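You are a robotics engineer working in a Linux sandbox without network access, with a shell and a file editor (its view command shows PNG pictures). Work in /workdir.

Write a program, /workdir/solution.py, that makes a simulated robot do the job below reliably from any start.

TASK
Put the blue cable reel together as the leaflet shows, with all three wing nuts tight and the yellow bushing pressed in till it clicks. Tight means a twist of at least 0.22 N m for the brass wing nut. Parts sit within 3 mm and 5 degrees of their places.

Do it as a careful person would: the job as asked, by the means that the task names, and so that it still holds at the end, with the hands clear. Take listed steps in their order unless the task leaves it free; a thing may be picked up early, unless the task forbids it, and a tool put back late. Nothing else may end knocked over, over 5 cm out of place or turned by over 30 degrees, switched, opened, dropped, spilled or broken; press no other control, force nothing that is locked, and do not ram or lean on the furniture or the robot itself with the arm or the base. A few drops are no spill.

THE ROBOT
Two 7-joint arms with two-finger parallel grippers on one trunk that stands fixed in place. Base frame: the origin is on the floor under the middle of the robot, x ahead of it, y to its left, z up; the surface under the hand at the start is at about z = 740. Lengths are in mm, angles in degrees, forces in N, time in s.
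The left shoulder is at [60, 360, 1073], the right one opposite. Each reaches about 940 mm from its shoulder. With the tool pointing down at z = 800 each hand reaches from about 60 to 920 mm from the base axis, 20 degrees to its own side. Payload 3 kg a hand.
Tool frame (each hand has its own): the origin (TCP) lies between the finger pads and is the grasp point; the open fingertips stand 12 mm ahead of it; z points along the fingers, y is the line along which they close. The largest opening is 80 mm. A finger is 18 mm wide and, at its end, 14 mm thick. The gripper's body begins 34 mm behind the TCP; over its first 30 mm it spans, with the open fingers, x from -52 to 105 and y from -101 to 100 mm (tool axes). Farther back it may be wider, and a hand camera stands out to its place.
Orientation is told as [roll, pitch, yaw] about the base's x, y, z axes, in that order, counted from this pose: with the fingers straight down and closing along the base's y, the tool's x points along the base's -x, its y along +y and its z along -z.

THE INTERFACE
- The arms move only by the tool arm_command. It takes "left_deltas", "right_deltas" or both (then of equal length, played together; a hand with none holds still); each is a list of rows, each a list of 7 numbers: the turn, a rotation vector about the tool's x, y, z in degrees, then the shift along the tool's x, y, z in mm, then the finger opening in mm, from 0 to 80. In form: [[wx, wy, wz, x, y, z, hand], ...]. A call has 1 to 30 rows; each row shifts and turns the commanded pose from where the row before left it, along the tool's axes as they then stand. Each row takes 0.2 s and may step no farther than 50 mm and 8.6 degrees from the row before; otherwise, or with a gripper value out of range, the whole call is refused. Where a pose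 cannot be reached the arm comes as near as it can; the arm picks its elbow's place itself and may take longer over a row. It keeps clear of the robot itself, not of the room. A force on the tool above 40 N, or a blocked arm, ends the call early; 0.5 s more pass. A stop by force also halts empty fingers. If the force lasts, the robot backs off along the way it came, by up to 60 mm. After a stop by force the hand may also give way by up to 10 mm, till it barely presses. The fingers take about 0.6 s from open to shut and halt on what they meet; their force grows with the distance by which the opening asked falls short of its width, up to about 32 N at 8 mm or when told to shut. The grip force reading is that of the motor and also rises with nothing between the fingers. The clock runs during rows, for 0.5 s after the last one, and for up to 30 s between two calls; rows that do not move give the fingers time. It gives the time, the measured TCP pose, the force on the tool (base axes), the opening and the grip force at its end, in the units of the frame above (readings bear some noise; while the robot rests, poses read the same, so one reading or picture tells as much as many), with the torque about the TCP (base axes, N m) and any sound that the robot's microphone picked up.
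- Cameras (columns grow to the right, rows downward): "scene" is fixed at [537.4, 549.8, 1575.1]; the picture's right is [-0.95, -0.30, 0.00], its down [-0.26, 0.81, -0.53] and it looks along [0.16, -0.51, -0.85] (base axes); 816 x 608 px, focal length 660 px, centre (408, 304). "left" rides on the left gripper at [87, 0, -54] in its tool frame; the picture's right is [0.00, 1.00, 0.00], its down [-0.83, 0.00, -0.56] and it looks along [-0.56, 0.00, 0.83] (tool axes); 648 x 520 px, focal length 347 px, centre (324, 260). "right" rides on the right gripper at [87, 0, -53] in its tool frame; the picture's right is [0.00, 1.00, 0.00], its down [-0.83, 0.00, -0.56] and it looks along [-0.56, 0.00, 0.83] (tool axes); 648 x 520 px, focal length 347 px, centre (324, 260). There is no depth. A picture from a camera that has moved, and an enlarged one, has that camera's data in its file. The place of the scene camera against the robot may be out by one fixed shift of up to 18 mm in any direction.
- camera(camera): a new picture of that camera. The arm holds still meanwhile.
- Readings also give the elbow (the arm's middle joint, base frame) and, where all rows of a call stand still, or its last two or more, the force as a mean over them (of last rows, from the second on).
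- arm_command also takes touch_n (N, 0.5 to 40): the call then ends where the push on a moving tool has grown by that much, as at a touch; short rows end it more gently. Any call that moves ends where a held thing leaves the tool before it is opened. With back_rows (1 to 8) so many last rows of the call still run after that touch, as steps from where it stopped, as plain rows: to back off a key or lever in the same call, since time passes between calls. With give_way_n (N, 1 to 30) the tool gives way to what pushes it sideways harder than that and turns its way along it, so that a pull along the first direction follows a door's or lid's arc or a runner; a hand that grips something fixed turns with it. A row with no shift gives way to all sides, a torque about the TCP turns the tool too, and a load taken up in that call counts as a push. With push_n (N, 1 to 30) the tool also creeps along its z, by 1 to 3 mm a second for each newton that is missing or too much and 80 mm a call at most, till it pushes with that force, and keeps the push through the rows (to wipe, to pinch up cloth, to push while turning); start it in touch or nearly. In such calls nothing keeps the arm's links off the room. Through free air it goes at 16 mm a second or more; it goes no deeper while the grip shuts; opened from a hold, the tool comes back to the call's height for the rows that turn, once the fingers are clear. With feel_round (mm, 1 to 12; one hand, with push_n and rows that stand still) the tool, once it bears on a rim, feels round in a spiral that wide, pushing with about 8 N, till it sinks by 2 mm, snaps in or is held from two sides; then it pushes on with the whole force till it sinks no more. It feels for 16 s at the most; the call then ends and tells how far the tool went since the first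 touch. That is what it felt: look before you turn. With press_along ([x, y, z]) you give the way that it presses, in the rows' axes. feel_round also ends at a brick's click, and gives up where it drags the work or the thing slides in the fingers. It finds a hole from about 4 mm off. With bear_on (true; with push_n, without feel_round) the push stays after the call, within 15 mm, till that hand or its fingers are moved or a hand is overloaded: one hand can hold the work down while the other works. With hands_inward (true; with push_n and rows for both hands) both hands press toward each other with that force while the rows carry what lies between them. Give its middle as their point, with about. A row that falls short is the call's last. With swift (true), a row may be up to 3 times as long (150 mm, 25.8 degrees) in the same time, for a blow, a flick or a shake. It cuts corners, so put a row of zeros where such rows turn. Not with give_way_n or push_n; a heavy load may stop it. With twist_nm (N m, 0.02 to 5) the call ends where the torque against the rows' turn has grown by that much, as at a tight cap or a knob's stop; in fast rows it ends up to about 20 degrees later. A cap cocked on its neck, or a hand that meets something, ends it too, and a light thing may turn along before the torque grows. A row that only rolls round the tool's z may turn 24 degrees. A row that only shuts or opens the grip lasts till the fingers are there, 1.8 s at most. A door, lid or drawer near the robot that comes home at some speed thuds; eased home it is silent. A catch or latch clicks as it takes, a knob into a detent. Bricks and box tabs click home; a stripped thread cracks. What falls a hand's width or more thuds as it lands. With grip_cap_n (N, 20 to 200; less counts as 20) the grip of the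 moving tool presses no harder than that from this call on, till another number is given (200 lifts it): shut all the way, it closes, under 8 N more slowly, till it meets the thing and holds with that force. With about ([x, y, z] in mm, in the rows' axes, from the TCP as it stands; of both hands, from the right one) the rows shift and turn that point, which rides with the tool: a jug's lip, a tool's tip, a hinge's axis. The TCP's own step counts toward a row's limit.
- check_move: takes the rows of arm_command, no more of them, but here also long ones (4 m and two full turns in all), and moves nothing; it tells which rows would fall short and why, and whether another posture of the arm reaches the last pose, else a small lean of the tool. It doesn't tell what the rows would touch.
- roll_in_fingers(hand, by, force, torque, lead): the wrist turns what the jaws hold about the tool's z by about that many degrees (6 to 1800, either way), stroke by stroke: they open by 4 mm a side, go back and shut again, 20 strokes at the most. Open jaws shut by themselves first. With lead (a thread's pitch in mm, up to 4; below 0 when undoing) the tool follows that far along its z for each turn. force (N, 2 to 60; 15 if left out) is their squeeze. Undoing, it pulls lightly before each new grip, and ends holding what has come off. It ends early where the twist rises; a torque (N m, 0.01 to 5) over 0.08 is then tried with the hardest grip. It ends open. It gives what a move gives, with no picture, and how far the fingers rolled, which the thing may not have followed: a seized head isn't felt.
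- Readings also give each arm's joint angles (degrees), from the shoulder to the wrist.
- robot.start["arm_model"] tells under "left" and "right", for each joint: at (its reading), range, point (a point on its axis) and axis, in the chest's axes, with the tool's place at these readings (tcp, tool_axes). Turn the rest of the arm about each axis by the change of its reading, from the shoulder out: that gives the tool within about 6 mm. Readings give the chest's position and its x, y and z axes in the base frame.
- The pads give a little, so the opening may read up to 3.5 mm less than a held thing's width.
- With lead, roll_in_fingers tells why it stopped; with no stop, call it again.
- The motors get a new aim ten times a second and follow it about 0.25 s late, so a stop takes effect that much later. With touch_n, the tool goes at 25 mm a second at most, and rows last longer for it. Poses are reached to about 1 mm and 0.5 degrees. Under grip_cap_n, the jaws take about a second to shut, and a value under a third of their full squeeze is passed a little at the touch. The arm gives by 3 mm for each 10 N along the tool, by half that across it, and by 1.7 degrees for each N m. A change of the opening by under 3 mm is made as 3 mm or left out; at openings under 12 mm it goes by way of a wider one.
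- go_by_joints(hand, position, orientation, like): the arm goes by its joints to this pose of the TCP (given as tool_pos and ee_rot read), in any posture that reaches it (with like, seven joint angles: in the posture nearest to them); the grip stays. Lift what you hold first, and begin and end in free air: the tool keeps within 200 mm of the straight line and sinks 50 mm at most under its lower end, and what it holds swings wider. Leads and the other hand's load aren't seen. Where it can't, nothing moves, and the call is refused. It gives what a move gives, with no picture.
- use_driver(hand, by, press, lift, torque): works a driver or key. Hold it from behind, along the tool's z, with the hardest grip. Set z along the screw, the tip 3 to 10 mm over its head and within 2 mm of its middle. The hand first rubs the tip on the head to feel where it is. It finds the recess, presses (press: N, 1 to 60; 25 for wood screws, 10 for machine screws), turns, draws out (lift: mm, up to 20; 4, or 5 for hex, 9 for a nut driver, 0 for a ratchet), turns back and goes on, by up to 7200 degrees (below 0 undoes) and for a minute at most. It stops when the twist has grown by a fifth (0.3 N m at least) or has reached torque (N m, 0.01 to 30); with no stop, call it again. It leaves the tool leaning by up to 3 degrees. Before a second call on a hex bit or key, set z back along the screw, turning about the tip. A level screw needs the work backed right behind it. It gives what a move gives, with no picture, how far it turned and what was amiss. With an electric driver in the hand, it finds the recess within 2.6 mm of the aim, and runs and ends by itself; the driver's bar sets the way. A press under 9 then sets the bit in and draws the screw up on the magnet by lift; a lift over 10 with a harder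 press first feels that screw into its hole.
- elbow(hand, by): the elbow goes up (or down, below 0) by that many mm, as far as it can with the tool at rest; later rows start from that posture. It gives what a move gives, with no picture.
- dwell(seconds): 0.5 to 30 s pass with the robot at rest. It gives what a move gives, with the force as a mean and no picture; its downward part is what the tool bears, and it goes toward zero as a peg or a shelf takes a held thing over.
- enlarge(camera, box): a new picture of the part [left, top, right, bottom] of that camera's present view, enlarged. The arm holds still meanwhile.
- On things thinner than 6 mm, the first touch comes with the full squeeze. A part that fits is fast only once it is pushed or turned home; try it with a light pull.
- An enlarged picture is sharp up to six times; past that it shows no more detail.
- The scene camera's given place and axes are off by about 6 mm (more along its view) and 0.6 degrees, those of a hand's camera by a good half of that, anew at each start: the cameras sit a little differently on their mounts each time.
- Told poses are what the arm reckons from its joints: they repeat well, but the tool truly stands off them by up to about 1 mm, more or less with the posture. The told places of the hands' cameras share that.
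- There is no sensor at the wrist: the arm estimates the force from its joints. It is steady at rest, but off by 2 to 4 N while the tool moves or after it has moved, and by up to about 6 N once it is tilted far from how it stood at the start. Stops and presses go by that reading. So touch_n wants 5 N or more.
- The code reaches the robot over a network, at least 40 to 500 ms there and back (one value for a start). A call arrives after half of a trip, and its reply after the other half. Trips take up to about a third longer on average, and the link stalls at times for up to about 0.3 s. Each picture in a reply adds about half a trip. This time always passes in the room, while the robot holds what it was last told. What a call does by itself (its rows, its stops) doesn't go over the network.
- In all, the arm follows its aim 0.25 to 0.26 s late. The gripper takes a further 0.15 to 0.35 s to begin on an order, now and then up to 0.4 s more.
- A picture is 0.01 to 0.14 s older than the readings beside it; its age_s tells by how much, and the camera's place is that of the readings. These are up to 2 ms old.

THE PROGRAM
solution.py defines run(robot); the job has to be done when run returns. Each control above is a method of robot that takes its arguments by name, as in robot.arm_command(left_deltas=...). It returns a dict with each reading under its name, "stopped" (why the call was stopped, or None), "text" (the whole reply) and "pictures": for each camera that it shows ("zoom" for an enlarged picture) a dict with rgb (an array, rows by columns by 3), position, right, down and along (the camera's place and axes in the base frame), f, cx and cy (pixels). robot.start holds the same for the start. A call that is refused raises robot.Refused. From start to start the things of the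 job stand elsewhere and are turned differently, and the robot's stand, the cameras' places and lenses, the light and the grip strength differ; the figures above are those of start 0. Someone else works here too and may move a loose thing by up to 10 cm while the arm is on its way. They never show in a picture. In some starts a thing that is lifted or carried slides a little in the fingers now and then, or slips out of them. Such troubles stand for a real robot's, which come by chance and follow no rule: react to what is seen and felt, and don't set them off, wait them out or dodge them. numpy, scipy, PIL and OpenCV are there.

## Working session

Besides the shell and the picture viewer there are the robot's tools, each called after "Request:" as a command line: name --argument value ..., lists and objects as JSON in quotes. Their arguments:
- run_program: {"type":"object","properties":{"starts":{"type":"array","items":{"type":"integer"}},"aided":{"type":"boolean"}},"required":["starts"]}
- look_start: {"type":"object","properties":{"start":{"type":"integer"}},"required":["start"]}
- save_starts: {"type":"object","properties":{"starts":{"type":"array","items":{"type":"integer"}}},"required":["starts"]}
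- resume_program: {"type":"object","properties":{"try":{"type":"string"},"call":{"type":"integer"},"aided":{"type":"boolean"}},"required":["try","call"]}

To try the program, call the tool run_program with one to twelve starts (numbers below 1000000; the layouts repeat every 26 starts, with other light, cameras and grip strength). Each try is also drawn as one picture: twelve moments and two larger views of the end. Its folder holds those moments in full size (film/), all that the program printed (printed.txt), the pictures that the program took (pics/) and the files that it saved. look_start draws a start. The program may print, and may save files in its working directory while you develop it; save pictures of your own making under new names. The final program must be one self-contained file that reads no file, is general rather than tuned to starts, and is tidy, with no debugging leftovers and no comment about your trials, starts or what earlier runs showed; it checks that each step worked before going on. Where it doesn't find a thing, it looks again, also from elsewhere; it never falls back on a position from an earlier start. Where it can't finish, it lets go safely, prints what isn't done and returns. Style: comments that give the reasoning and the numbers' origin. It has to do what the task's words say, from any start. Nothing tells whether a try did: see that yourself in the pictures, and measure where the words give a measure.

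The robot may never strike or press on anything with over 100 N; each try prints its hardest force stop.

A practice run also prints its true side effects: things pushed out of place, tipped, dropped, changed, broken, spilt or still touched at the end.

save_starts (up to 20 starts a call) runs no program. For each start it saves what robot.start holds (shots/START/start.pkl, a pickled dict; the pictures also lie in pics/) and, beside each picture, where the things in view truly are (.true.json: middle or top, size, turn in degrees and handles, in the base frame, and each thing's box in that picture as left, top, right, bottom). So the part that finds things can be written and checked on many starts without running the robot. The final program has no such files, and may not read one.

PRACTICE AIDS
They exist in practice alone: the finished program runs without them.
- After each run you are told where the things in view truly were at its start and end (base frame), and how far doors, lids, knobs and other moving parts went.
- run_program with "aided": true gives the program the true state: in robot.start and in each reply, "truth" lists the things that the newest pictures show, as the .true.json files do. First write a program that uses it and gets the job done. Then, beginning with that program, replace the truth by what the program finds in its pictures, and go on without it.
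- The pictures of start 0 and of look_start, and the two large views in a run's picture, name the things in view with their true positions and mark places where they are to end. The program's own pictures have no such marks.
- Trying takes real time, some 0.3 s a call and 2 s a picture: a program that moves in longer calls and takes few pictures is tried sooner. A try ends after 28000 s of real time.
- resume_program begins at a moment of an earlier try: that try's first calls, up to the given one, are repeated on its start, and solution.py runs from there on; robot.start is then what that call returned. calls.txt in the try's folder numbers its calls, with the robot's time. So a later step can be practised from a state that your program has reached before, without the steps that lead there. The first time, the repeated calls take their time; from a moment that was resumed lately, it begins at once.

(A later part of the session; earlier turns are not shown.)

Request:
run_program --starts '[64,78,79,80,81,82,83,84,85,86,87,88]' --aided true

```text
start 64: the program ran to its end; ended at 1011 s after 510 calls; force stops 0; side effects: none; picture: runs/055_start64/film.png
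truly, at the start (base frame, mm): lower reel flange middle [730.0, 21.0, 801.0], turned -103.0 degrees; barrel stave middle [686.0, 389.0, 795.0], turned -91.0 degrees; barrel stave middle [749.0, 388.0, 795.0], turned -91.0 degrees; barrel stave middle [812.0, 387.0, 795.0], turned -91.0 degrees; barrel stave middle [684.0, 285.0, 795.0], turned -91.0 degrees; barrel stave middle [747.0, 284.0, 795.0], turned -91.0 degrees; barrel stave middle [810.0, 283.0, 795.0], turned -91.0 degrees; axle tube middle [596.0, 228.0, 785.0], turned -102.0 degrees; upper reel flange middle [762.0, -345.0, 755.0], turned -91.0 degrees; axle bushing middle [707.0, -168.0, 751.0], turned -87.0 degrees; brass wing nut middle [668.0, 198.0, 749.0], turned -98.0 degrees; brass wing nut middle [568.0, 309.0, 749.0], turned -99.0 degrees; brass wing nut middle [573.0, -266.0, 749.0], turned -74.0 degrees; leaflet middle [1070.0, -132.0, 873.0], turned -73.0 degrees
truly, at the end (base frame, mm): lower reel flange middle [717.0, 0.0, 801.0], turned -94.0 degrees; barrel stave middle [679.0, -56.0, 795.0], turned 146.0 degrees; barrel stave middle [746.0, -60.0, 795.0], turned -153.0 degrees; axle tube middle [717.0, 0.0, 802.0], turned -106.0 degrees; upper reel flange middle [717.0, 1.0, 851.0], turned -94.0 degrees; axle bushing middle [717.0, 1.0, 866.0], turned 2.0 degrees; brass wing nut middle [765.0, 23.0, 860.0], turned -167.0 degrees; brass wing nut middle [672.0, 30.0, 860.0], turned -145.0 degrees; brass wing nut middle [713.0, -54.0, 860.0], turned -144.0 degrees; stave comb middle [749.0, 336.0, 752.0], turned -91.0 degrees
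DROP 470 carry<bring [683.5 -29.1 900.9]
astray 470 fit_bushing the bushing goes astray
The reel is together.

start 78: the program ran to its end; ended at 952 s after 464 calls; force stops 0; side effects: none; picture: runs/055_start78/film.png
truly, at the start (base frame, mm): lower reel flange middle [765.0, 8.0, 801.0], turned -101.0 degrees; barrel stave middle [699.0, 344.0, 795.0], turned -73.0 degrees; barrel stave middle [759.0, 362.0, 795.0], turned -73.0 degrees; barrel stave middle [819.0, 380.0, 795.0], turned -73.0 degrees; barrel stave middle [729.0, 244.0, 795.0], turned -73.0 degrees; barrel stave middle [789.0, 262.0, 795.0], turned -73.0 degrees; barrel stave middle [849.0, 281.0, 795.0], turned -73.0 degrees; axle tube middle [620.0, 215.0, 785.0], turned -95.0 degrees; upper reel flange middle [829.0, -283.0, 755.0], turned -84.0 degrees; axle bushing middle [652.0, -250.0, 751.0], turned -75.0 degrees; brass wing nut middle [578.0, 243.0, 749.0], turned -91.0 degrees; brass wing nut middle [566.0, 371.0, 749.0], turned -105.0 degrees; brass wing nut middle [647.0, -346.0, 749.0], turned -108.0 degrees; stave comb middle [775.0, 312.0, 752.0], turned -73.0 degrees
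truly, at the end (base frame, mm): lower reel flange middle [713.0, 0.0, 801.0], turned -95.0 degrees; barrel stave middle [674.0, -55.0, 795.0], turned 145.0 degrees; barrel stave middle [646.0, 5.0, 795.0], turned 86.0 degrees; barrel stave middle [741.0, -61.0, 795.0], turned -154.0 degrees; axle tube middle [713.0, -1.0, 802.0], turned -99.0 degrees; upper reel flange middle [713.0, 0.0, 851.0], turned -95.0 degrees; axle bushing middle [713.0, 0.0, 866.0], turned -50.0 degrees; brass wing nut middle [762.0, 22.0, 860.0], turned -146.0 degrees; brass wing nut middle [669.0, 31.0, 860.0], turned -145.0 degrees; brass wing nut middle [708.0, -54.0, 860.0], turned -145.0 degrees; stave comb middle [775.0, 312.0, 752.0], turned -73.0 degrees
The reel is together.

start 79: the program ran to its end; ended at 979 s after 460 calls; force stops 0; side effects: none; picture: runs/055_start79/film.png
truly, at the start (base frame, mm): lower reel flange middle [788.0, 23.0, 801.0], turned -102.0 degrees; barrel stave middle [721.0, 380.0, 795.0], turned -90.0 degrees; barrel stave middle [784.0, 380.0, 795.0], turned -90.0 degrees; barrel stave middle [847.0, 381.0, 795.0], turned -90.0 degrees; barrel stave middle [721.0, 276.0, 795.0], turned -90.0 degrees; barrel stave middle [784.0, 276.0, 795.0], turned -90.0 degrees; barrel stave middle [847.0, 277.0, 795.0], turned -90.0 degrees; axle tube middle [586.0, 104.0, 785.0], turned -72.0 degrees; upper reel flange middle [820.0, -292.0, 755.0], turned -90.0 degrees; axle bushing middle [654.0, -192.0, 751.0], turned -116.0 degrees; brass wing nut middle [568.0, 273.0, 749.0], turned -126.0 degrees; brass wing nut middle [590.0, 345.0, 749.0], turned -87.0 degrees; brass wing nut middle [556.0, -160.0, 749.0], turned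 -87.0 degrees
truly, at the end (base frame, mm): lower reel flange middle [699.0, 31.0, 801.0], turned -94.0 degrees; barrel stave middle [662.0, -24.0, 795.0], turned 147.0 degrees; barrel stave middle [730.0, -29.0, 795.0], turned -153.0 degrees; axle tube middle [700.0, 31.0, 802.0], turned -75.0 degrees; upper reel flange middle [700.0, 32.0, 851.0], turned -94.0 degrees; brass wing nut middle [748.0, 55.0, 860.0], turned -139.0 degrees; brass wing nut middle [655.0, 61.0, 860.0], turned -146.0 degrees; brass wing nut middle [696.0, -23.0, 860.0], turned -146.0 degrees; stave comb middle [785.0, 328.0, 752.0], turned -90.0 degrees
The reel is together.

start 80: the program ran to its end; ended at 898 s after 468 calls; force stops 0; side effects: none; picture: runs/055_start80/film.png
truly, at the start (base frame, mm): lower reel flange middle [725.0, 18.0, 801.0], turned -98.0 degrees; barrel stave middle [733.0, 374.0, 795.0], turned -70.0 degrees; barrel stave middle [792.0, 396.0, 795.0], turned -70.0 degrees; barrel stave middle [851.0, 418.0, 795.0], turned -70.0 degrees; barrel stave middle [770.0, 276.0, 795.0], turned -70.0 degrees; barrel stave middle [829.0, 298.0, 795.0], turned -70.0 degrees; barrel stave middle [888.0, 320.0, 795.0], turned -70.0 degrees; axle tube middle [642.0, 225.0, 785.0], turned -107.0 degrees; upper reel flange middle [824.0, -306.0, 755.0], turned -80.0 degrees; axle bushing middle [600.0, -175.0, 751.0], turned -75.0 degrees; brass wing nut middle [653.0, 289.0, 749.0], turned -73.0 degrees; brass wing nut middle [599.0, 307.0, 749.0], turned -105.0 degrees; brass wing nut middle [644.0, -234.0, 749.0], turned -109.0 degrees; stave comb middle [812.0, 347.0, 752.0], turned -70.0 degrees
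truly, at the end (base frame, mm): lower reel flange middle [711.0, 6.0, 801.0], turned -95.0 degrees; barrel stave middle [673.0, -49.0, 795.0], turned 146.0 degrees; barrel stave middle [644.0, 11.0, 795.0], turned 86.0 degrees; barrel stave middle [740.0, -54.0, 795.0], turned -154.0 degrees; axle tube middle [711.0, 6.0, 802.0], turned -112.0 degrees; upper reel flange middle [712.0, 6.0, 851.0], turned -95.0 degrees; brass wing nut middle [667.0, 37.0, 860.0], turned -146.0 degrees; brass wing nut middle [760.0, 29.0, 860.0], turned -147.0 degrees; brass wing nut middle [706.0, -48.0, 860.0], turned -146.0 degrees; stave comb middle [812.0, 348.0, 752.0], turned -69.0 degrees
astray 298 fit_nut the wing nut goes astray
The reel is together.

start 81: the program ran to its end; ended at 1551 s after 818 calls; force stops 0; side effects: none; picture: runs/055_start81/film.png
truly, at the start (base frame, mm): lower reel flange middle [710.0, 10.0, 801.0], turned -108.0 degrees; barrel stave middle [732.0, 370.0, 795.0], turned -107.0 degrees; barrel stave middle [793.0, 352.0, 795.0], turned -107.0 degrees; barrel stave middle [853.0, 334.0, 795.0], turned -107.0 degrees; barrel stave middle [702.0, 271.0, 795.0], turned -107.0 degrees; barrel stave middle [762.0, 253.0, 795.0], turned -107.0 degrees; barrel stave middle [823.0, 234.0, 795.0], turned -107.0 degrees; axle tube middle [601.0, 231.0, 785.0], turned -94.0 degrees; upper reel flange middle [812.0, -316.0, 755.0], turned -83.0 degrees; axle bushing middle [576.0, -189.0, 751.0], turned -75.0 degrees; brass wing nut middle [567.0, 290.0, 749.0], turned -72.0 degrees; brass wing nut middle [593.0, 365.0, 749.0], turned -80.0 degrees; brass wing nut middle [610.0, -319.0, 749.0], turned -129.0 degrees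; stave comb middle [779.0, 302.0, 752.0], turned -107.0 degrees
truly, at the end (base frame, mm): lower reel flange middle [712.0, -39.0, 801.0], turned -172.0 degrees; barrel stave middle [650.0, -14.0, 795.0], turned 68.0 degrees; barrel stave middle [766.0, 2.0, 795.0], turned -52.0 degrees; barrel stave middle [702.0, 27.0, 795.0], turned 9.0 degrees; barrel stave middle [658.0, -80.0, 795.0], turned 128.0 degrees; barrel stave middle [721.0, -106.0, 795.0], turned -172.0 degrees; upper reel flange middle [712.0, -40.0, 851.0], turned -52.0 degrees; axle bushing middle [576.0, -189.0, 751.0], turned -75.0 degrees; brass wing nut middle [658.0, -47.0, 860.0], turned 13.0 degrees; brass wing nut middle [593.0, 365.0, 749.0], turned -80.0 degrees; brass wing nut middle [745.0, -82.0, 860.0], turned -146.0 degrees
DROP 68 carry<bring [764.7 251.3 864.2]
astray 68 fit_stave the stave goes astray
astray 261 fit_stave the stave goes astray
astray 309 fit_stave the stave goes astray
astray 325 fit_stave the stave goes astray
astray 379 fit_stave the stave goes astray
astray 410 fit_stave the stave goes astray
astray 454 fit_stave the stave goes astray
DROP 501 carry<bring [630.  265.3 848.8]
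astray 501 fit_stave the stave goes astray
astray 562 fit_upper_flange the upper flange goes astray
stuck 743 fit_nut the other hand cannot hold the reel
stuck 767 fit_nut the other hand cannot hold the reel
stuck 791 fit_nut the other hand cannot hold the reel
stuck 815 fit_nut the other hand cannot hold the reel
Stopped: the other hand cannot hold the reel. Not fitted: wing nut, wing nut, bushing.

start 82: the program ran to its end; ended at 1009 s after 465 calls; force stops 0; side effects: none; picture: runs/055_start82/film.png
truly, at the start (base frame, mm): lower reel flange middle [724.0, 18.0, 801.0], turned -106.0 degrees; barrel stave middle [723.0, 373.0, 795.0], turned -88.0 degrees; barrel stave middle [786.0, 376.0, 795.0], turned -88.0 degrees; barrel stave middle [849.0, 378.0, 795.0], turned -88.0 degrees; barrel stave middle [728.0, 269.0, 795.0], turned -88.0 degrees; barrel stave middle [791.0, 272.0, 795.0], turned -88.0 degrees; barrel stave middle [854.0, 274.0, 795.0], turned -88.0 degrees; axle tube middle [596.0, 207.0, 785.0], turned -86.0 degrees; upper reel flange middle [783.0, -286.0, 755.0], turned -89.0 degrees; axle bushing middle [594.0, -177.0, 751.0], turned -65.0 degrees; brass wing nut middle [645.0, 218.0, 749.0], turned -120.0 degrees; brass wing nut middle [638.0, 282.0, 749.0], turned -72.0 degrees; brass wing nut middle [622.0, -308.0, 749.0], turned -111.0 degrees
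truly, at the end (base frame, mm): lower reel flange middle [712.0, -6.0, 801.0], turned -93.0 degrees; barrel stave middle [676.0, -63.0, 795.0], turned 148.0 degrees; barrel stave middle [645.0, -3.0, 795.0], turned 89.0 degrees; barrel stave middle [681.0, 54.0, 795.0], turned 28.0 degrees; barrel stave middle [748.0, 51.0, 795.0], turned -32.0 degrees; barrel stave middle [744.0, -65.0, 795.0], turned -152.0 degrees; axle tube middle [713.0, -6.0, 802.0], turned -89.0 degrees; upper reel flange middle [711.0, -6.0, 851.0], turned -93.0 degrees; axle bushing middle [711.0, -6.0, 866.0], turned -34.0 degrees; brass wing nut middle [760.0, 19.0, 860.0], turned -147.0 degrees; brass wing nut middle [667.0, 23.0, 860.0], turned -146.0 degrees; brass wing nut middle [710.0, -60.0, 860.0], turned -137.0 degrees; stave comb middle [790.0, 324.0, 752.0], turned -88.0 degrees
The reel is together.

start 83: the program ran to its end; ended at 948 s after 475 calls; force stops 0; side effects: none; picture: runs/055_start83/film.png
truly, at the start (base frame, mm): lower reel flange middle [729.0, 15.0, 801.0], turned -104.0 degrees; barrel stave middle [788.0, 400.0, 795.0], turned -124.0 degrees; barrel stave middle [840.0, 365.0, 795.0], turned -124.0 degrees; barrel stave middle [893.0, 329.0, 795.0], turned -124.0 degrees; barrel stave middle [730.0, 314.0, 795.0], turned -124.0 degrees; barrel stave middle [782.0, 278.0, 795.0], turned -124.0 degrees; barrel stave middle [834.0, 243.0, 795.0], turned -124.0 degrees; axle tube middle [597.0, 211.0, 785.0], turned -109.0 degrees; upper reel flange middle [798.0, -290.0, 755.0], turned -91.0 degrees; axle bushing middle [608.0, -175.0, 751.0], turned -80.0 degrees; brass wing nut middle [576.0, 270.0, 749.0], turned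 -87.0 degrees; brass wing nut middle [570.0, 382.0, 749.0], turned -122.0 degrees; brass wing nut middle [573.0, -303.0, 749.0], turned -96.0 degrees; stave comb middle [812.0, 321.0, 752.0], turned -124.0 degrees
truly, at the end (base frame, mm): lower reel flange middle [713.0, 5.0, 801.0], turned -94.0 degrees; barrel stave middle [676.0, -51.0, 795.0], turned 147.0 degrees; barrel stave middle [744.0, -55.0, 795.0], turned -153.0 degrees; axle tube middle [713.0, 4.0, 802.0], turned -113.0 degrees; upper reel flange middle [714.0, 4.0, 851.0], turned -94.0 degrees; brass wing nut middle [761.0, 29.0, 860.0], turned -147.0 degrees; brass wing nut middle [668.0, 35.0, 860.0], turned -146.0 degrees; brass wing nut middle [709.0, -49.0, 860.0], turned -146.0 degrees; stave comb middle [812.0, 321.0, 752.0], turned -124.0 degrees
The reel is together.

start 84: the program ran to its end; ended at 1083 s after 480 calls; force stops 0; side effects: none; picture: runs/055_start84/film.png
truly, at the start (base frame, mm): lower reel flange middle [752.0, 43.0, 801.0], turned -90.0 degrees; barrel stave middle [724.0, 334.0, 795.0], turned -82.0 degrees; barrel stave middle [786.0, 343.0, 795.0], turned -82.0 degrees; barrel stave middle [849.0, 353.0, 795.0], turned -82.0 degrees; barrel stave middle [739.0, 231.0, 795.0], turned -82.0 degrees; barrel stave middle [802.0, 241.0, 795.0], turned -82.0 degrees; barrel stave middle [864.0, 250.0, 795.0], turned -82.0 degrees; axle tube middle [581.0, 97.0, 785.0], turned -104.0 degrees; upper reel flange middle [803.0, -218.0, 755.0], turned -91.0 degrees; axle bushing middle [617.0, -122.0, 751.0], turned -118.0 degrees; brass wing nut middle [660.0, 293.0, 749.0], turned -96.0 degrees; brass wing nut middle [626.0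, 391.0, 749.0], turned -68.0 degrees; brass wing nut middle [587.0, -227.0, 749.0], turned -60.0 degrees; stave comb middle [795.0, 292.0, 752.0], turned -82.0 degrees
truly, at the end (base frame, mm): lower reel flange middle [686.0, 48.0, 801.0], turned -94.0 degrees; barrel stave middle [649.0, -7.0, 795.0], turned 147.0 degrees; barrel stave middle [620.0, 53.0, 795.0], turned 87.0 degrees; barrel stave middle [754.0, 44.0, 795.0], turned -94.0 degrees; barrel stave middle [717.0, -12.0, 795.0], turned -154.0 degrees; axle tube middle [687.0, 48.0, 802.0], turned -109.0 degrees; upper reel flange middle [686.0, 50.0, 851.0], turned -94.0 degrees; axle bushing middle [686.0, 50.0, 866.0], turned -91.0 degrees; brass wing nut middle [735.0, 72.0, 860.0], turned -146.0 degrees; brass wing nut middle [642.0, 79.0, 860.0], turned -146.0 degrees; brass wing nut middle [683.0, -5.0, 860.0], turned -139.0 degrees; stave comb middle [795.0, 292.0, 752.0], turned -82.0 degrees
astray 233 fit_nut the wing nut goes astray
The reel is together.

start 85: the program ran to its end; ended at 856 s after 463 calls; force stops 0; side effects: none; picture: runs/055_start85/film.png
truly, at the start (base frame, mm): lower reel flange middle [747.0, 7.0, 801.0], turned -86.0 degrees; barrel stave middle [734.0, 346.0, 795.0], turned -60.0 degrees; barrel stave middle [789.0, 377.0, 795.0], turned -60.0 degrees; barrel stave middle [844.0, 408.0, 795.0], turned -60.0 degrees; barrel stave middle [786.0, 255.0, 795.0], turned -60.0 degrees; barrel stave middle [841.0, 287.0, 795.0], turned -60.0 degrees; barrel stave middle [895.0, 318.0, 795.0], turned -60.0 degrees; axle tube middle [631.0, 178.0, 785.0], turned -69.0 degrees; upper reel flange middle [789.0, -327.0, 755.0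], turned -88.0 degrees; axle bushing middle [617.0, -209.0, 751.0], turned -93.0 degrees; brass wing nut middle [580.0, 311.0, 749.0], turned -87.0 degrees; brass wing nut middle [586.0, 241.0, 749.0], turned -75.0 degrees; brass wing nut middle [585.0, -272.0, 749.0], turned -87.0 degrees; stave comb middle [816.0, 332.0, 752.0], turned -60.0 degrees
truly, at the end (base frame, mm): lower reel flange middle [712.0, 2.0, 801.0], turned -94.0 degrees; barrel stave middle [742.0, -59.0, 795.0], turned -153.0 degrees; barrel stave middle [674.0, -54.0, 795.0], turned 146.0 degrees; axle tube middle [711.0, 1.0, 802.0], turned -104.0 degrees; upper reel flange middle [712.0, 3.0, 851.0], turned -95.0 degrees; axle bushing middle [712.0, 3.0, 866.0], turned -73.0 degrees; brass wing nut middle [667.0, 32.0, 860.0], turned -146.0 degrees; brass wing nut middle [760.0, 25.0, 860.0], turned -144.0 degrees; brass wing nut middle [708.0, -52.0, 860.0], turned -168.0 degrees; stave comb middle [816.0, 332.0, 752.0], turned -60.0 degrees
The reel is together.

start 86: the program ran to its end; ended at 1133 s after 538 calls; force stops 0; side effects: none; picture: runs/055_start86/film.png
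truly, at the start (base frame, mm): lower reel flange middle [728.0, 27.0, 801.0], turned -81.0 degrees; barrel stave middle [710.0, 368.0, 795.0], turned -81.0 degrees; barrel stave middle [773.0, 377.0, 795.0], turned -81.0 degrees; barrel stave middle [835.0, 386.0, 795.0], turned -81.0 degrees; barrel stave middle [726.0, 265.0, 795.0], turned -81.0 degrees; barrel stave middle [788.0, 274.0, 795.0], turned -81.0 degrees; barrel stave middle [850.0, 284.0, 795.0], turned -81.0 degrees; axle tube middle [626.0, 206.0, 785.0], turned -92.0 degrees; upper reel flange middle [801.0, -282.0, 755.0], turned -80.0 degrees; axle bushing middle [622.0, -195.0, 751.0], turned -105.0 degrees; brass wing nut middle [634.0, 291.0, 749.0], turned -109.0 degrees; brass wing nut middle [632.0, 371.0, 749.0], turned -77.0 degrees; brass wing nut middle [615.0, -267.0, 749.0], turned -59.0 degrees
truly, at the end (base frame, mm): lower reel flange middle [694.0, 16.0, 801.0], turned -84.0 degrees; barrel stave middle [667.0, -45.0, 795.0], turned 157.0 degrees; barrel stave middle [734.0, -38.0, 795.0], turned -144.0 degrees; upper reel flange middle [693.0, 16.0, 851.0], turned -83.0 degrees; axle bushing middle [693.0, 16.0, 866.0], turned -98.0 degrees; brass wing nut middle [644.0, 38.0, 860.0], turned -109.0 degrees; brass wing nut middle [737.0, 48.0, 860.0], turned -147.0 degrees; brass wing nut middle [699.0, -37.0, 860.0], turned 35.0 degrees; stave comb middle [782.0, 326.0, 752.0], turned -81.0 degrees
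DROP 216 carry<bring [ 799.6 -268.6  798.3]
astray 216 fit_upper_flange the upper flange goes astray
astray 256 fit_nut the wing nut goes astray
astray 289 fit_nut the wing nut goes astray
The reel is together.

start 87: the program ran to its end; ended at 845 s after 452 calls; force stops 0; side effects: none; picture: runs/055_start87/film.png
truly, at the start (base frame, mm): lower reel flange middle [739.0, 19.0, 801.0], turned -79.0 degrees; barrel stave middle [754.0, 396.0, 795.0], turned -110.0 degrees; barrel stave middle [813.0, 374.0, 795.0], turned -110.0 degrees; barrel stave middle [872.0, 353.0, 795.0], turned -110.0 degrees; barrel stave middle [718.0, 298.0, 795.0], turned -110.0 degrees; barrel stave middle [777.0, 277.0, 795.0], turned -110.0 degrees; barrel stave middle [836.0, 255.0, 795.0], turned -110.0 degrees; axle tube middle [632.0, 200.0, 785.0], turned -104.0 degrees; upper reel flange middle [801.0, -316.0, 755.0], turned -70.0 degrees; axle bushing middle [587.0, -186.0, 751.0], turned -93.0 degrees; brass wing nut middle [570.0, 207.0, 749.0], turned -81.0 degrees; brass wing nut middle [566.0, 357.0, 749.0], turned -113.0 degrees; brass wing nut middle [607.0, -275.0, 749.0], turned -119.0 degrees; stave comb middle [796.0, 325.0, 752.0], turned -110.0 degrees
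truly, at the end (base frame, mm): lower reel flange middle [712.0, 7.0, 801.0], turned -94.0 degrees; barrel stave middle [682.0, 66.0, 795.0], turned 27.0 degrees; barrel stave middle [675.0, -49.0, 795.0], turned 147.0 degrees; barrel stave middle [645.0, 11.0, 795.0], turned 86.0 degrees; barrel stave middle [742.0, -54.0, 795.0], turned -153.0 degrees; barrel stave middle [749.0, 63.0, 795.0], turned -33.0 degrees; axle tube middle [711.0, 7.0, 802.0], turned -138.0 degrees; upper reel flange middle [713.0, 6.0, 851.0], turned -94.0 degrees; axle bushing middle [713.0, 6.0, 866.0], turned -71.0 degrees; brass wing nut middle [760.0, 30.0, 860.0], turned -146.0 degrees; brass wing nut middle [667.0, 37.0, 860.0], turned -147.0 degrees; brass wing nut middle [708.0, -47.0, 860.0], turned -145.0 degrees; stave comb middle [796.0, 325.0, 752.0], turned -110.0 degrees
The reel is together.

start 88: the program ran to its end; ended at 917 s after 467 calls; force stops 0; side effects: none; picture: runs/055_start88/film.png
truly, at the start (base frame, mm): lower reel flange middle [709.0, -21.0, 801.0], turned -89.0 degrees; barrel stave middle [722.0, 312.0, 795.0], turned -92.0 degrees; barrel stave middle [785.0, 311.0, 795.0], turned -92.0 degrees; barrel stave middle [848.0, 309.0, 795.0], turned -92.0 degrees; barrel stave middle [719.0, 208.0, 795.0], turned -92.0 degrees; barrel stave middle [782.0, 207.0, 795.0], turned -92.0 degrees; barrel stave middle [845.0, 205.0, 795.0], turned -92.0 degrees; axle tube middle [619.0, 164.0, 785.0], turned -96.0 degrees; upper reel flange middle [789.0, -318.0, 755.0], turned -93.0 degrees; axle bushing middle [603.0, -197.0, 751.0], turned -90.0 degrees; brass wing nut middle [593.0, 293.0, 749.0], turned -86.0 degrees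; brass wing nut middle [654.0, 297.0, 749.0], turned -62.0 degrees; brass wing nut middle [581.0, -272.0, 749.0], turned -91.0 degrees
truly, at the end (base frame, mm): lower reel flange middle [706.0, -17.0, 801.0], turned -94.0 degrees; barrel stave middle [669.0, -72.0, 795.0], turned 146.0 degrees; barrel stave middle [639.0, -12.0, 795.0], turned 87.0 degrees; barrel stave middle [676.0, 44.0, 795.0], turned 27.0 degrees; barrel stave middle [744.0, 40.0, 795.0], turned -33.0 degrees; barrel stave middle [736.0, -77.0, 795.0], turned -153.0 degrees; axle tube middle [706.0, -17.0, 802.0], turned -131.0 degrees; upper reel flange middle [707.0, -16.0, 851.0], turned -95.0 degrees; brass wing nut middle [755.0, 7.0, 860.0], turned -144.0 degrees; brass wing nut middle [661.0, 14.0, 860.0], turned -146.0 degrees; stave comb middle [785.0, 259.0, 752.0], turned -92.0 degrees
astray 219 fit_nut the wing nut goes astray
The reel is together.
```

```bash
cd /workdir; N=40 W=170 dev/sum.sh 055_start81 | grep -vE "^min shares"; N=12 W=150 dev/sum.sh 055_start86 | grep -vE "^min shares"
```

```text
#### /workdir/runs/055_start81/log.txt
!! ASTRAY fit_stave the stave goes astray [764.9 251.4 772.1] y-16.4 t0.1 line ['fit_stave', 'insert', 'bring', 'carry', 'go', 'move']
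    FOUND stave [764.8 251.4 748. ] y-15.7 t0.0 z2 1.00 xup 0.00 ERR [-0.9 -0.5  0.5] y0.3 truetilt 0
    FOUND stave [628.4 -17.1 748.1] y116.6 t12.3 z2 0.98 xup -0.21 ERR [-0.5 -0.  -0.6] y-0.4 truetilt 12
    FOUND stave [641.5 103.1 751.5] y23.2 t90.0 z2 0.00 xup -0.99 ERR [-0.9  0.4 -0.6] y-89.8 truetilt 90
!! ASTRAY fit_stave the stave goes astray [855.  334.8 748. ] y-16.4 t0.0 line ['fit_stave', 'take', 'grip']
    FOUND stave [739.1 189.7 748. ] y-18.1 t0.0 z2 1.00 xup 0.00 ERR [ 0.4 -0.1  0.5] y-0.1 truetilt 0
275 check reaches<rod_hold left hand would fall short: row 3 (row 3: the arm is stretched; short by 31.0 mm and 0.0 degrees; no clear posture reaches the las
276 check reaches<rod_hold left hand would fall short: row 5 (row 5: the arm is stretched; short by 32.0 mm and 0.0 degrees; no clear posture reaches the las
277 check reaches<rod_hold left hand would fall short: row 3 (row 3: the arm is stretched; short by 30.0 mm and 0.0 degrees; no clear posture reaches the las
278 check reaches<rod_hold left hand would fall short: row 5 (row 5: the arm is stretched; short by 29.0 mm and 0.0 degrees; no clear posture reaches the las
!! ASTRAY fit_stave the stave goes astray [739.1 189.7 748. ] y-18.1 t0.0 line ['fit_stave', 'take', 'grip']
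    FOUND stave [648.5 136.3 744.6] y-11.9 t85.5 z2 0.08 xup -0.98 ERR [-0.   0.   0.2] y-113.9 truetilt 94
!! ASTRAY fit_stave the stave goes astray [733.3 371.  748. ] y-16.3 t0.0 line ['fit_stave', 'take', 'grip']
    FOUND stave [748.6 210.3 748. ] y-18.1 t0.0 z2 1.00 xup 0.00 ERR [-0.1 -0.5  0.5] y-0.1 truetilt 0
!! ASTRAY fit_stave the stave goes astray [641.5 103.1 751.5] y23.2 t90.0 line ['fit_stave', 'take', 'stand_free', 'grip']
    FOUND stave [789.2 187.6 748. ] y68.5 t0.0 z2 1.00 xup 0.00 ERR [-1.2  1.   0.5] y0.5 truetilt 0
!! ASTRAY fit_stave the stave goes astray [789.2 187.6 748. ] y68.5 t0.0 line ['fit_stave', 'take', 'grip']
    FOUND stave [798.6 222.8 748. ] y77.0 t0.0 z2 1.00 xup 0.00 ERR [-0.3  1.   0.5] y1.0 truetilt 0
!! ASTRAY fit_stave the stave goes astray [648.5 136.3 744.6] y-11.9 t85.5 line ['fit_stave', 'take', 'stand_free', 'grip']
    FOUND stave [648.6 135.3 744. ] y6.6 t89.9 z2 0.00 xup -0.99 ERR [-1.   0.1 -0.1] y-90.4 truetilt 90
    FOUND stave [634.8 465.7 740. ] y120.0 t0.0 z2 1.00 xup 0.00 ERR [-1.2  0.3  0.5] y0.0 truetilt 0
!! ASTRAY fit_stave the stave goes astray [640.9 268.  756.6] y96.8 t0.8 line ['fit_stave', 'insert', 'bring', 'carry', 'go', 'move']
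    FOUND stave [648.4 327.  740. ] y113.3 t0.0 z2 1.00 xup 0.00 ERR [-1.1  0.5  0.5] y0.3 truetilt 0
549 check reaches<turn_reel left hand would fall short: row 1 (row 1: the arm is stretched; short by 5.0 mm and 4.0 degrees; no clear posture reaches the last
!! ASTRAY fit_upper_flange the upper flange goes astray [ 811.  -308.5  740. ] y36.7 t0.0 line ['fit_upper_flange', 'take', 'grip']
    FOUND upper flange [ 814.9 -328.5  740. ] y39.3 t0.0 z2 1.00 xup 0.00 ERR [-0.1 -0.5  0.5] y0.3 truetilt 0
    FOUND wing nut [585.4 196.4 740. ] y-59.3 t0.0 z2 1.00 xup 0.00 ERR [-0.6  0.4  0.5] y0.7 truetilt 0
734 check reaches<hold_reel left hand would fall short: row 2, 3 (row 2: joint 1 at its end (1 is at the shoulder); short by 62.0 mm and 18.0 degrees; no clea
735 check reaches<hold_reel left hand would fall short: row 2, 3 (row 2: the arm is stretched; short by 93.0 mm and 27.0 degrees; no clear posture reaches the
736 check reaches<hold_reel left hand would fall short: row 3, 4 (row 3: the arm is stretched; short by 135.0 mm and 40.0 degrees; no clear posture reaches th
737 check reaches<hold_reel left hand would fall short: row 3, 4 (row 3: the arm is stretched; short by 168.0 mm and 51.0 degrees; no clear posture reaches th
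738 check reaches<hold_reel left hand would fall short: row 2, 3, 4 (row 2: the arm is stretched; short by 6.0 mm and 1.0 degrees; no clear posture reaches th
739 check reaches<hold_reel left hand would fall short: row 2, 3, 4 (row 2: the arm is stretched; short by 19.0 mm and 6.0 degrees; no clear posture reaches t
740 check reaches<hold_reel left hand would fall short: row 2, 3, 4 (row 2: the arm is stretched; short by 27.0 mm and 8.0 degrees; no clear posture reaches t
741 check reaches<hold_reel left hand would fall short: row 2, 3, 4 (row 2: the arm is stretched; short by 32.0 mm and 9.0 degrees; no clear posture reaches t
742 check reaches<hold_reel left hand would fall short: row 2, 3, 4 (row 2: the arm is stretched; short by 35.0 mm and 12.0 degrees; no clear posture reaches 
743 check reaches<hold_reel left hand would fall short: row 2, 3, 4 (row 2: the arm is stretched; short by 32.0 mm and 11.0 degrees; no clear posture reaches 
!! STUCK fit_nut the other hand cannot hold the reel line ['fit_nut', 'hold_reel']
    FOUND wing nut [657.7 -46.2 851. ] y11.8 t0.0 z2 1.00 xup 0.00 ERR [-0.3  0.8  0.5] y-1.2 truetilt 0
758 check reaches<hold_reel left hand would fall short: row 2, 3 (row 2: the arm is stretched; short by 50.0 mm and 14.0 degrees; no clear posture reaches the
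l:ube:0:0 l:ave:0:0 l:ave:0:0 l:ave:0:0 l:ave:0:0 l:ave:0:0 l:ave:0:12 l:ave:0:0 l:ave:0:0 l:ave:0:0 l:ave:0:0 l:ave:170:7 l:ave:90:15 l:ave:90:15 l:ave:160:25 l:ave:160:20 l:ave:78:8 l:ave:0:0 r:nge:0:0 r:nge:0:0 r:nut:0:0 l:nut:0:0 r:nut:0:0 
38:get_ready 58:tube 68:astray 79:recover 101:stave 123:stave 145:stave 235:stave 256:stave 261:astray 304:recover 309:astray 320:recover 325:astray 344:recover 374:stave 379:astray 405:recover 410:astray 421:recover 449:stave 454:astray 466:recover 501:astray 527:recover 554:stave 562:astray 573:recover 595:upper_flange 659:nut 743:stuck 754:recover 767:stuck 778:recover 791:stuck 802:recover 815:stuck 
twists 654:0.60/w13.5/y3
#### /workdir/runs/055_start86/log.txt
!! ASTRAY fit_upper_flange the upper flange goes astray [ 799.4 -268.8  768.2] y39.6 t0.5 line ['fit_upper_flange', 'insert', 'bring', 'carry', 'go', 
    FOUND upper flange [ 800.6 -280.3  740. ] y39.3 t0.0 z2 1.00 xup 0.00 ERR [-0.4  1.7  0.5] y-0.7 truetilt 0
!! ASTRAY fit_nut the wing nut goes astray [ 614.9 -263.8  740. ] y-57.2 t0.0 line ['fit_nut', 'take', 'grip']
    FOUND wing nut [ 569.7 -335.4  740. ] y-56.2 t0.0 z2 1.00 xup 0.00 ERR [-0.3  0.6  0.5] y-0.2 truetilt 0
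!! ASTRAY fit_nut the wing nut goes astray [698.3 -34.  875.7] y11.6 t0.2 line ['fit_nut', 'start_nut', 'bring', 'see_held']
    FOUND wing nut [ 753.6 -238.7  740. ] y-168.5 t0.0 z2 1.00 xup -0.00 ERR [-0.4  1.3  0.5] y-0.5 truetilt 0
533 r press<press_home [692.   17.5 889.2] y65.8 l0.2 m0.31 w 22.4 g 0.4 q7 -38 t1123 r2074 heard: snap
l:ube:0:0 l:ave:0:0 l:ave:0:0 l:ave:60:3 l:ave:0:0 l:ave:0:0 l:ave:0:0 r:nge:0:0 r:nge:0:0 r:nut:0:0 r:nut:0:0 r:nut:0:0 l:nut:0:0 l:nut:0:0 r:ing:0:0 
51:get_ready 71:tube 93:stave 115:stave 137:stave 159:stave 181:stave 203:stave 216:astray 227:recover 249:upper_flange 256:astray 267:recover 289:astray 305:recover 369:nut 443:nut 508:nut 534:bushing 
twists 364:0.60/w13.8/y3 417:0.19/w15.0/y-134 427:0.15/w12.8/y155 433:0.17/w13.1/y-107 438:0.53/w13.4/y-139 503:0.46/w13.4/y-177
```

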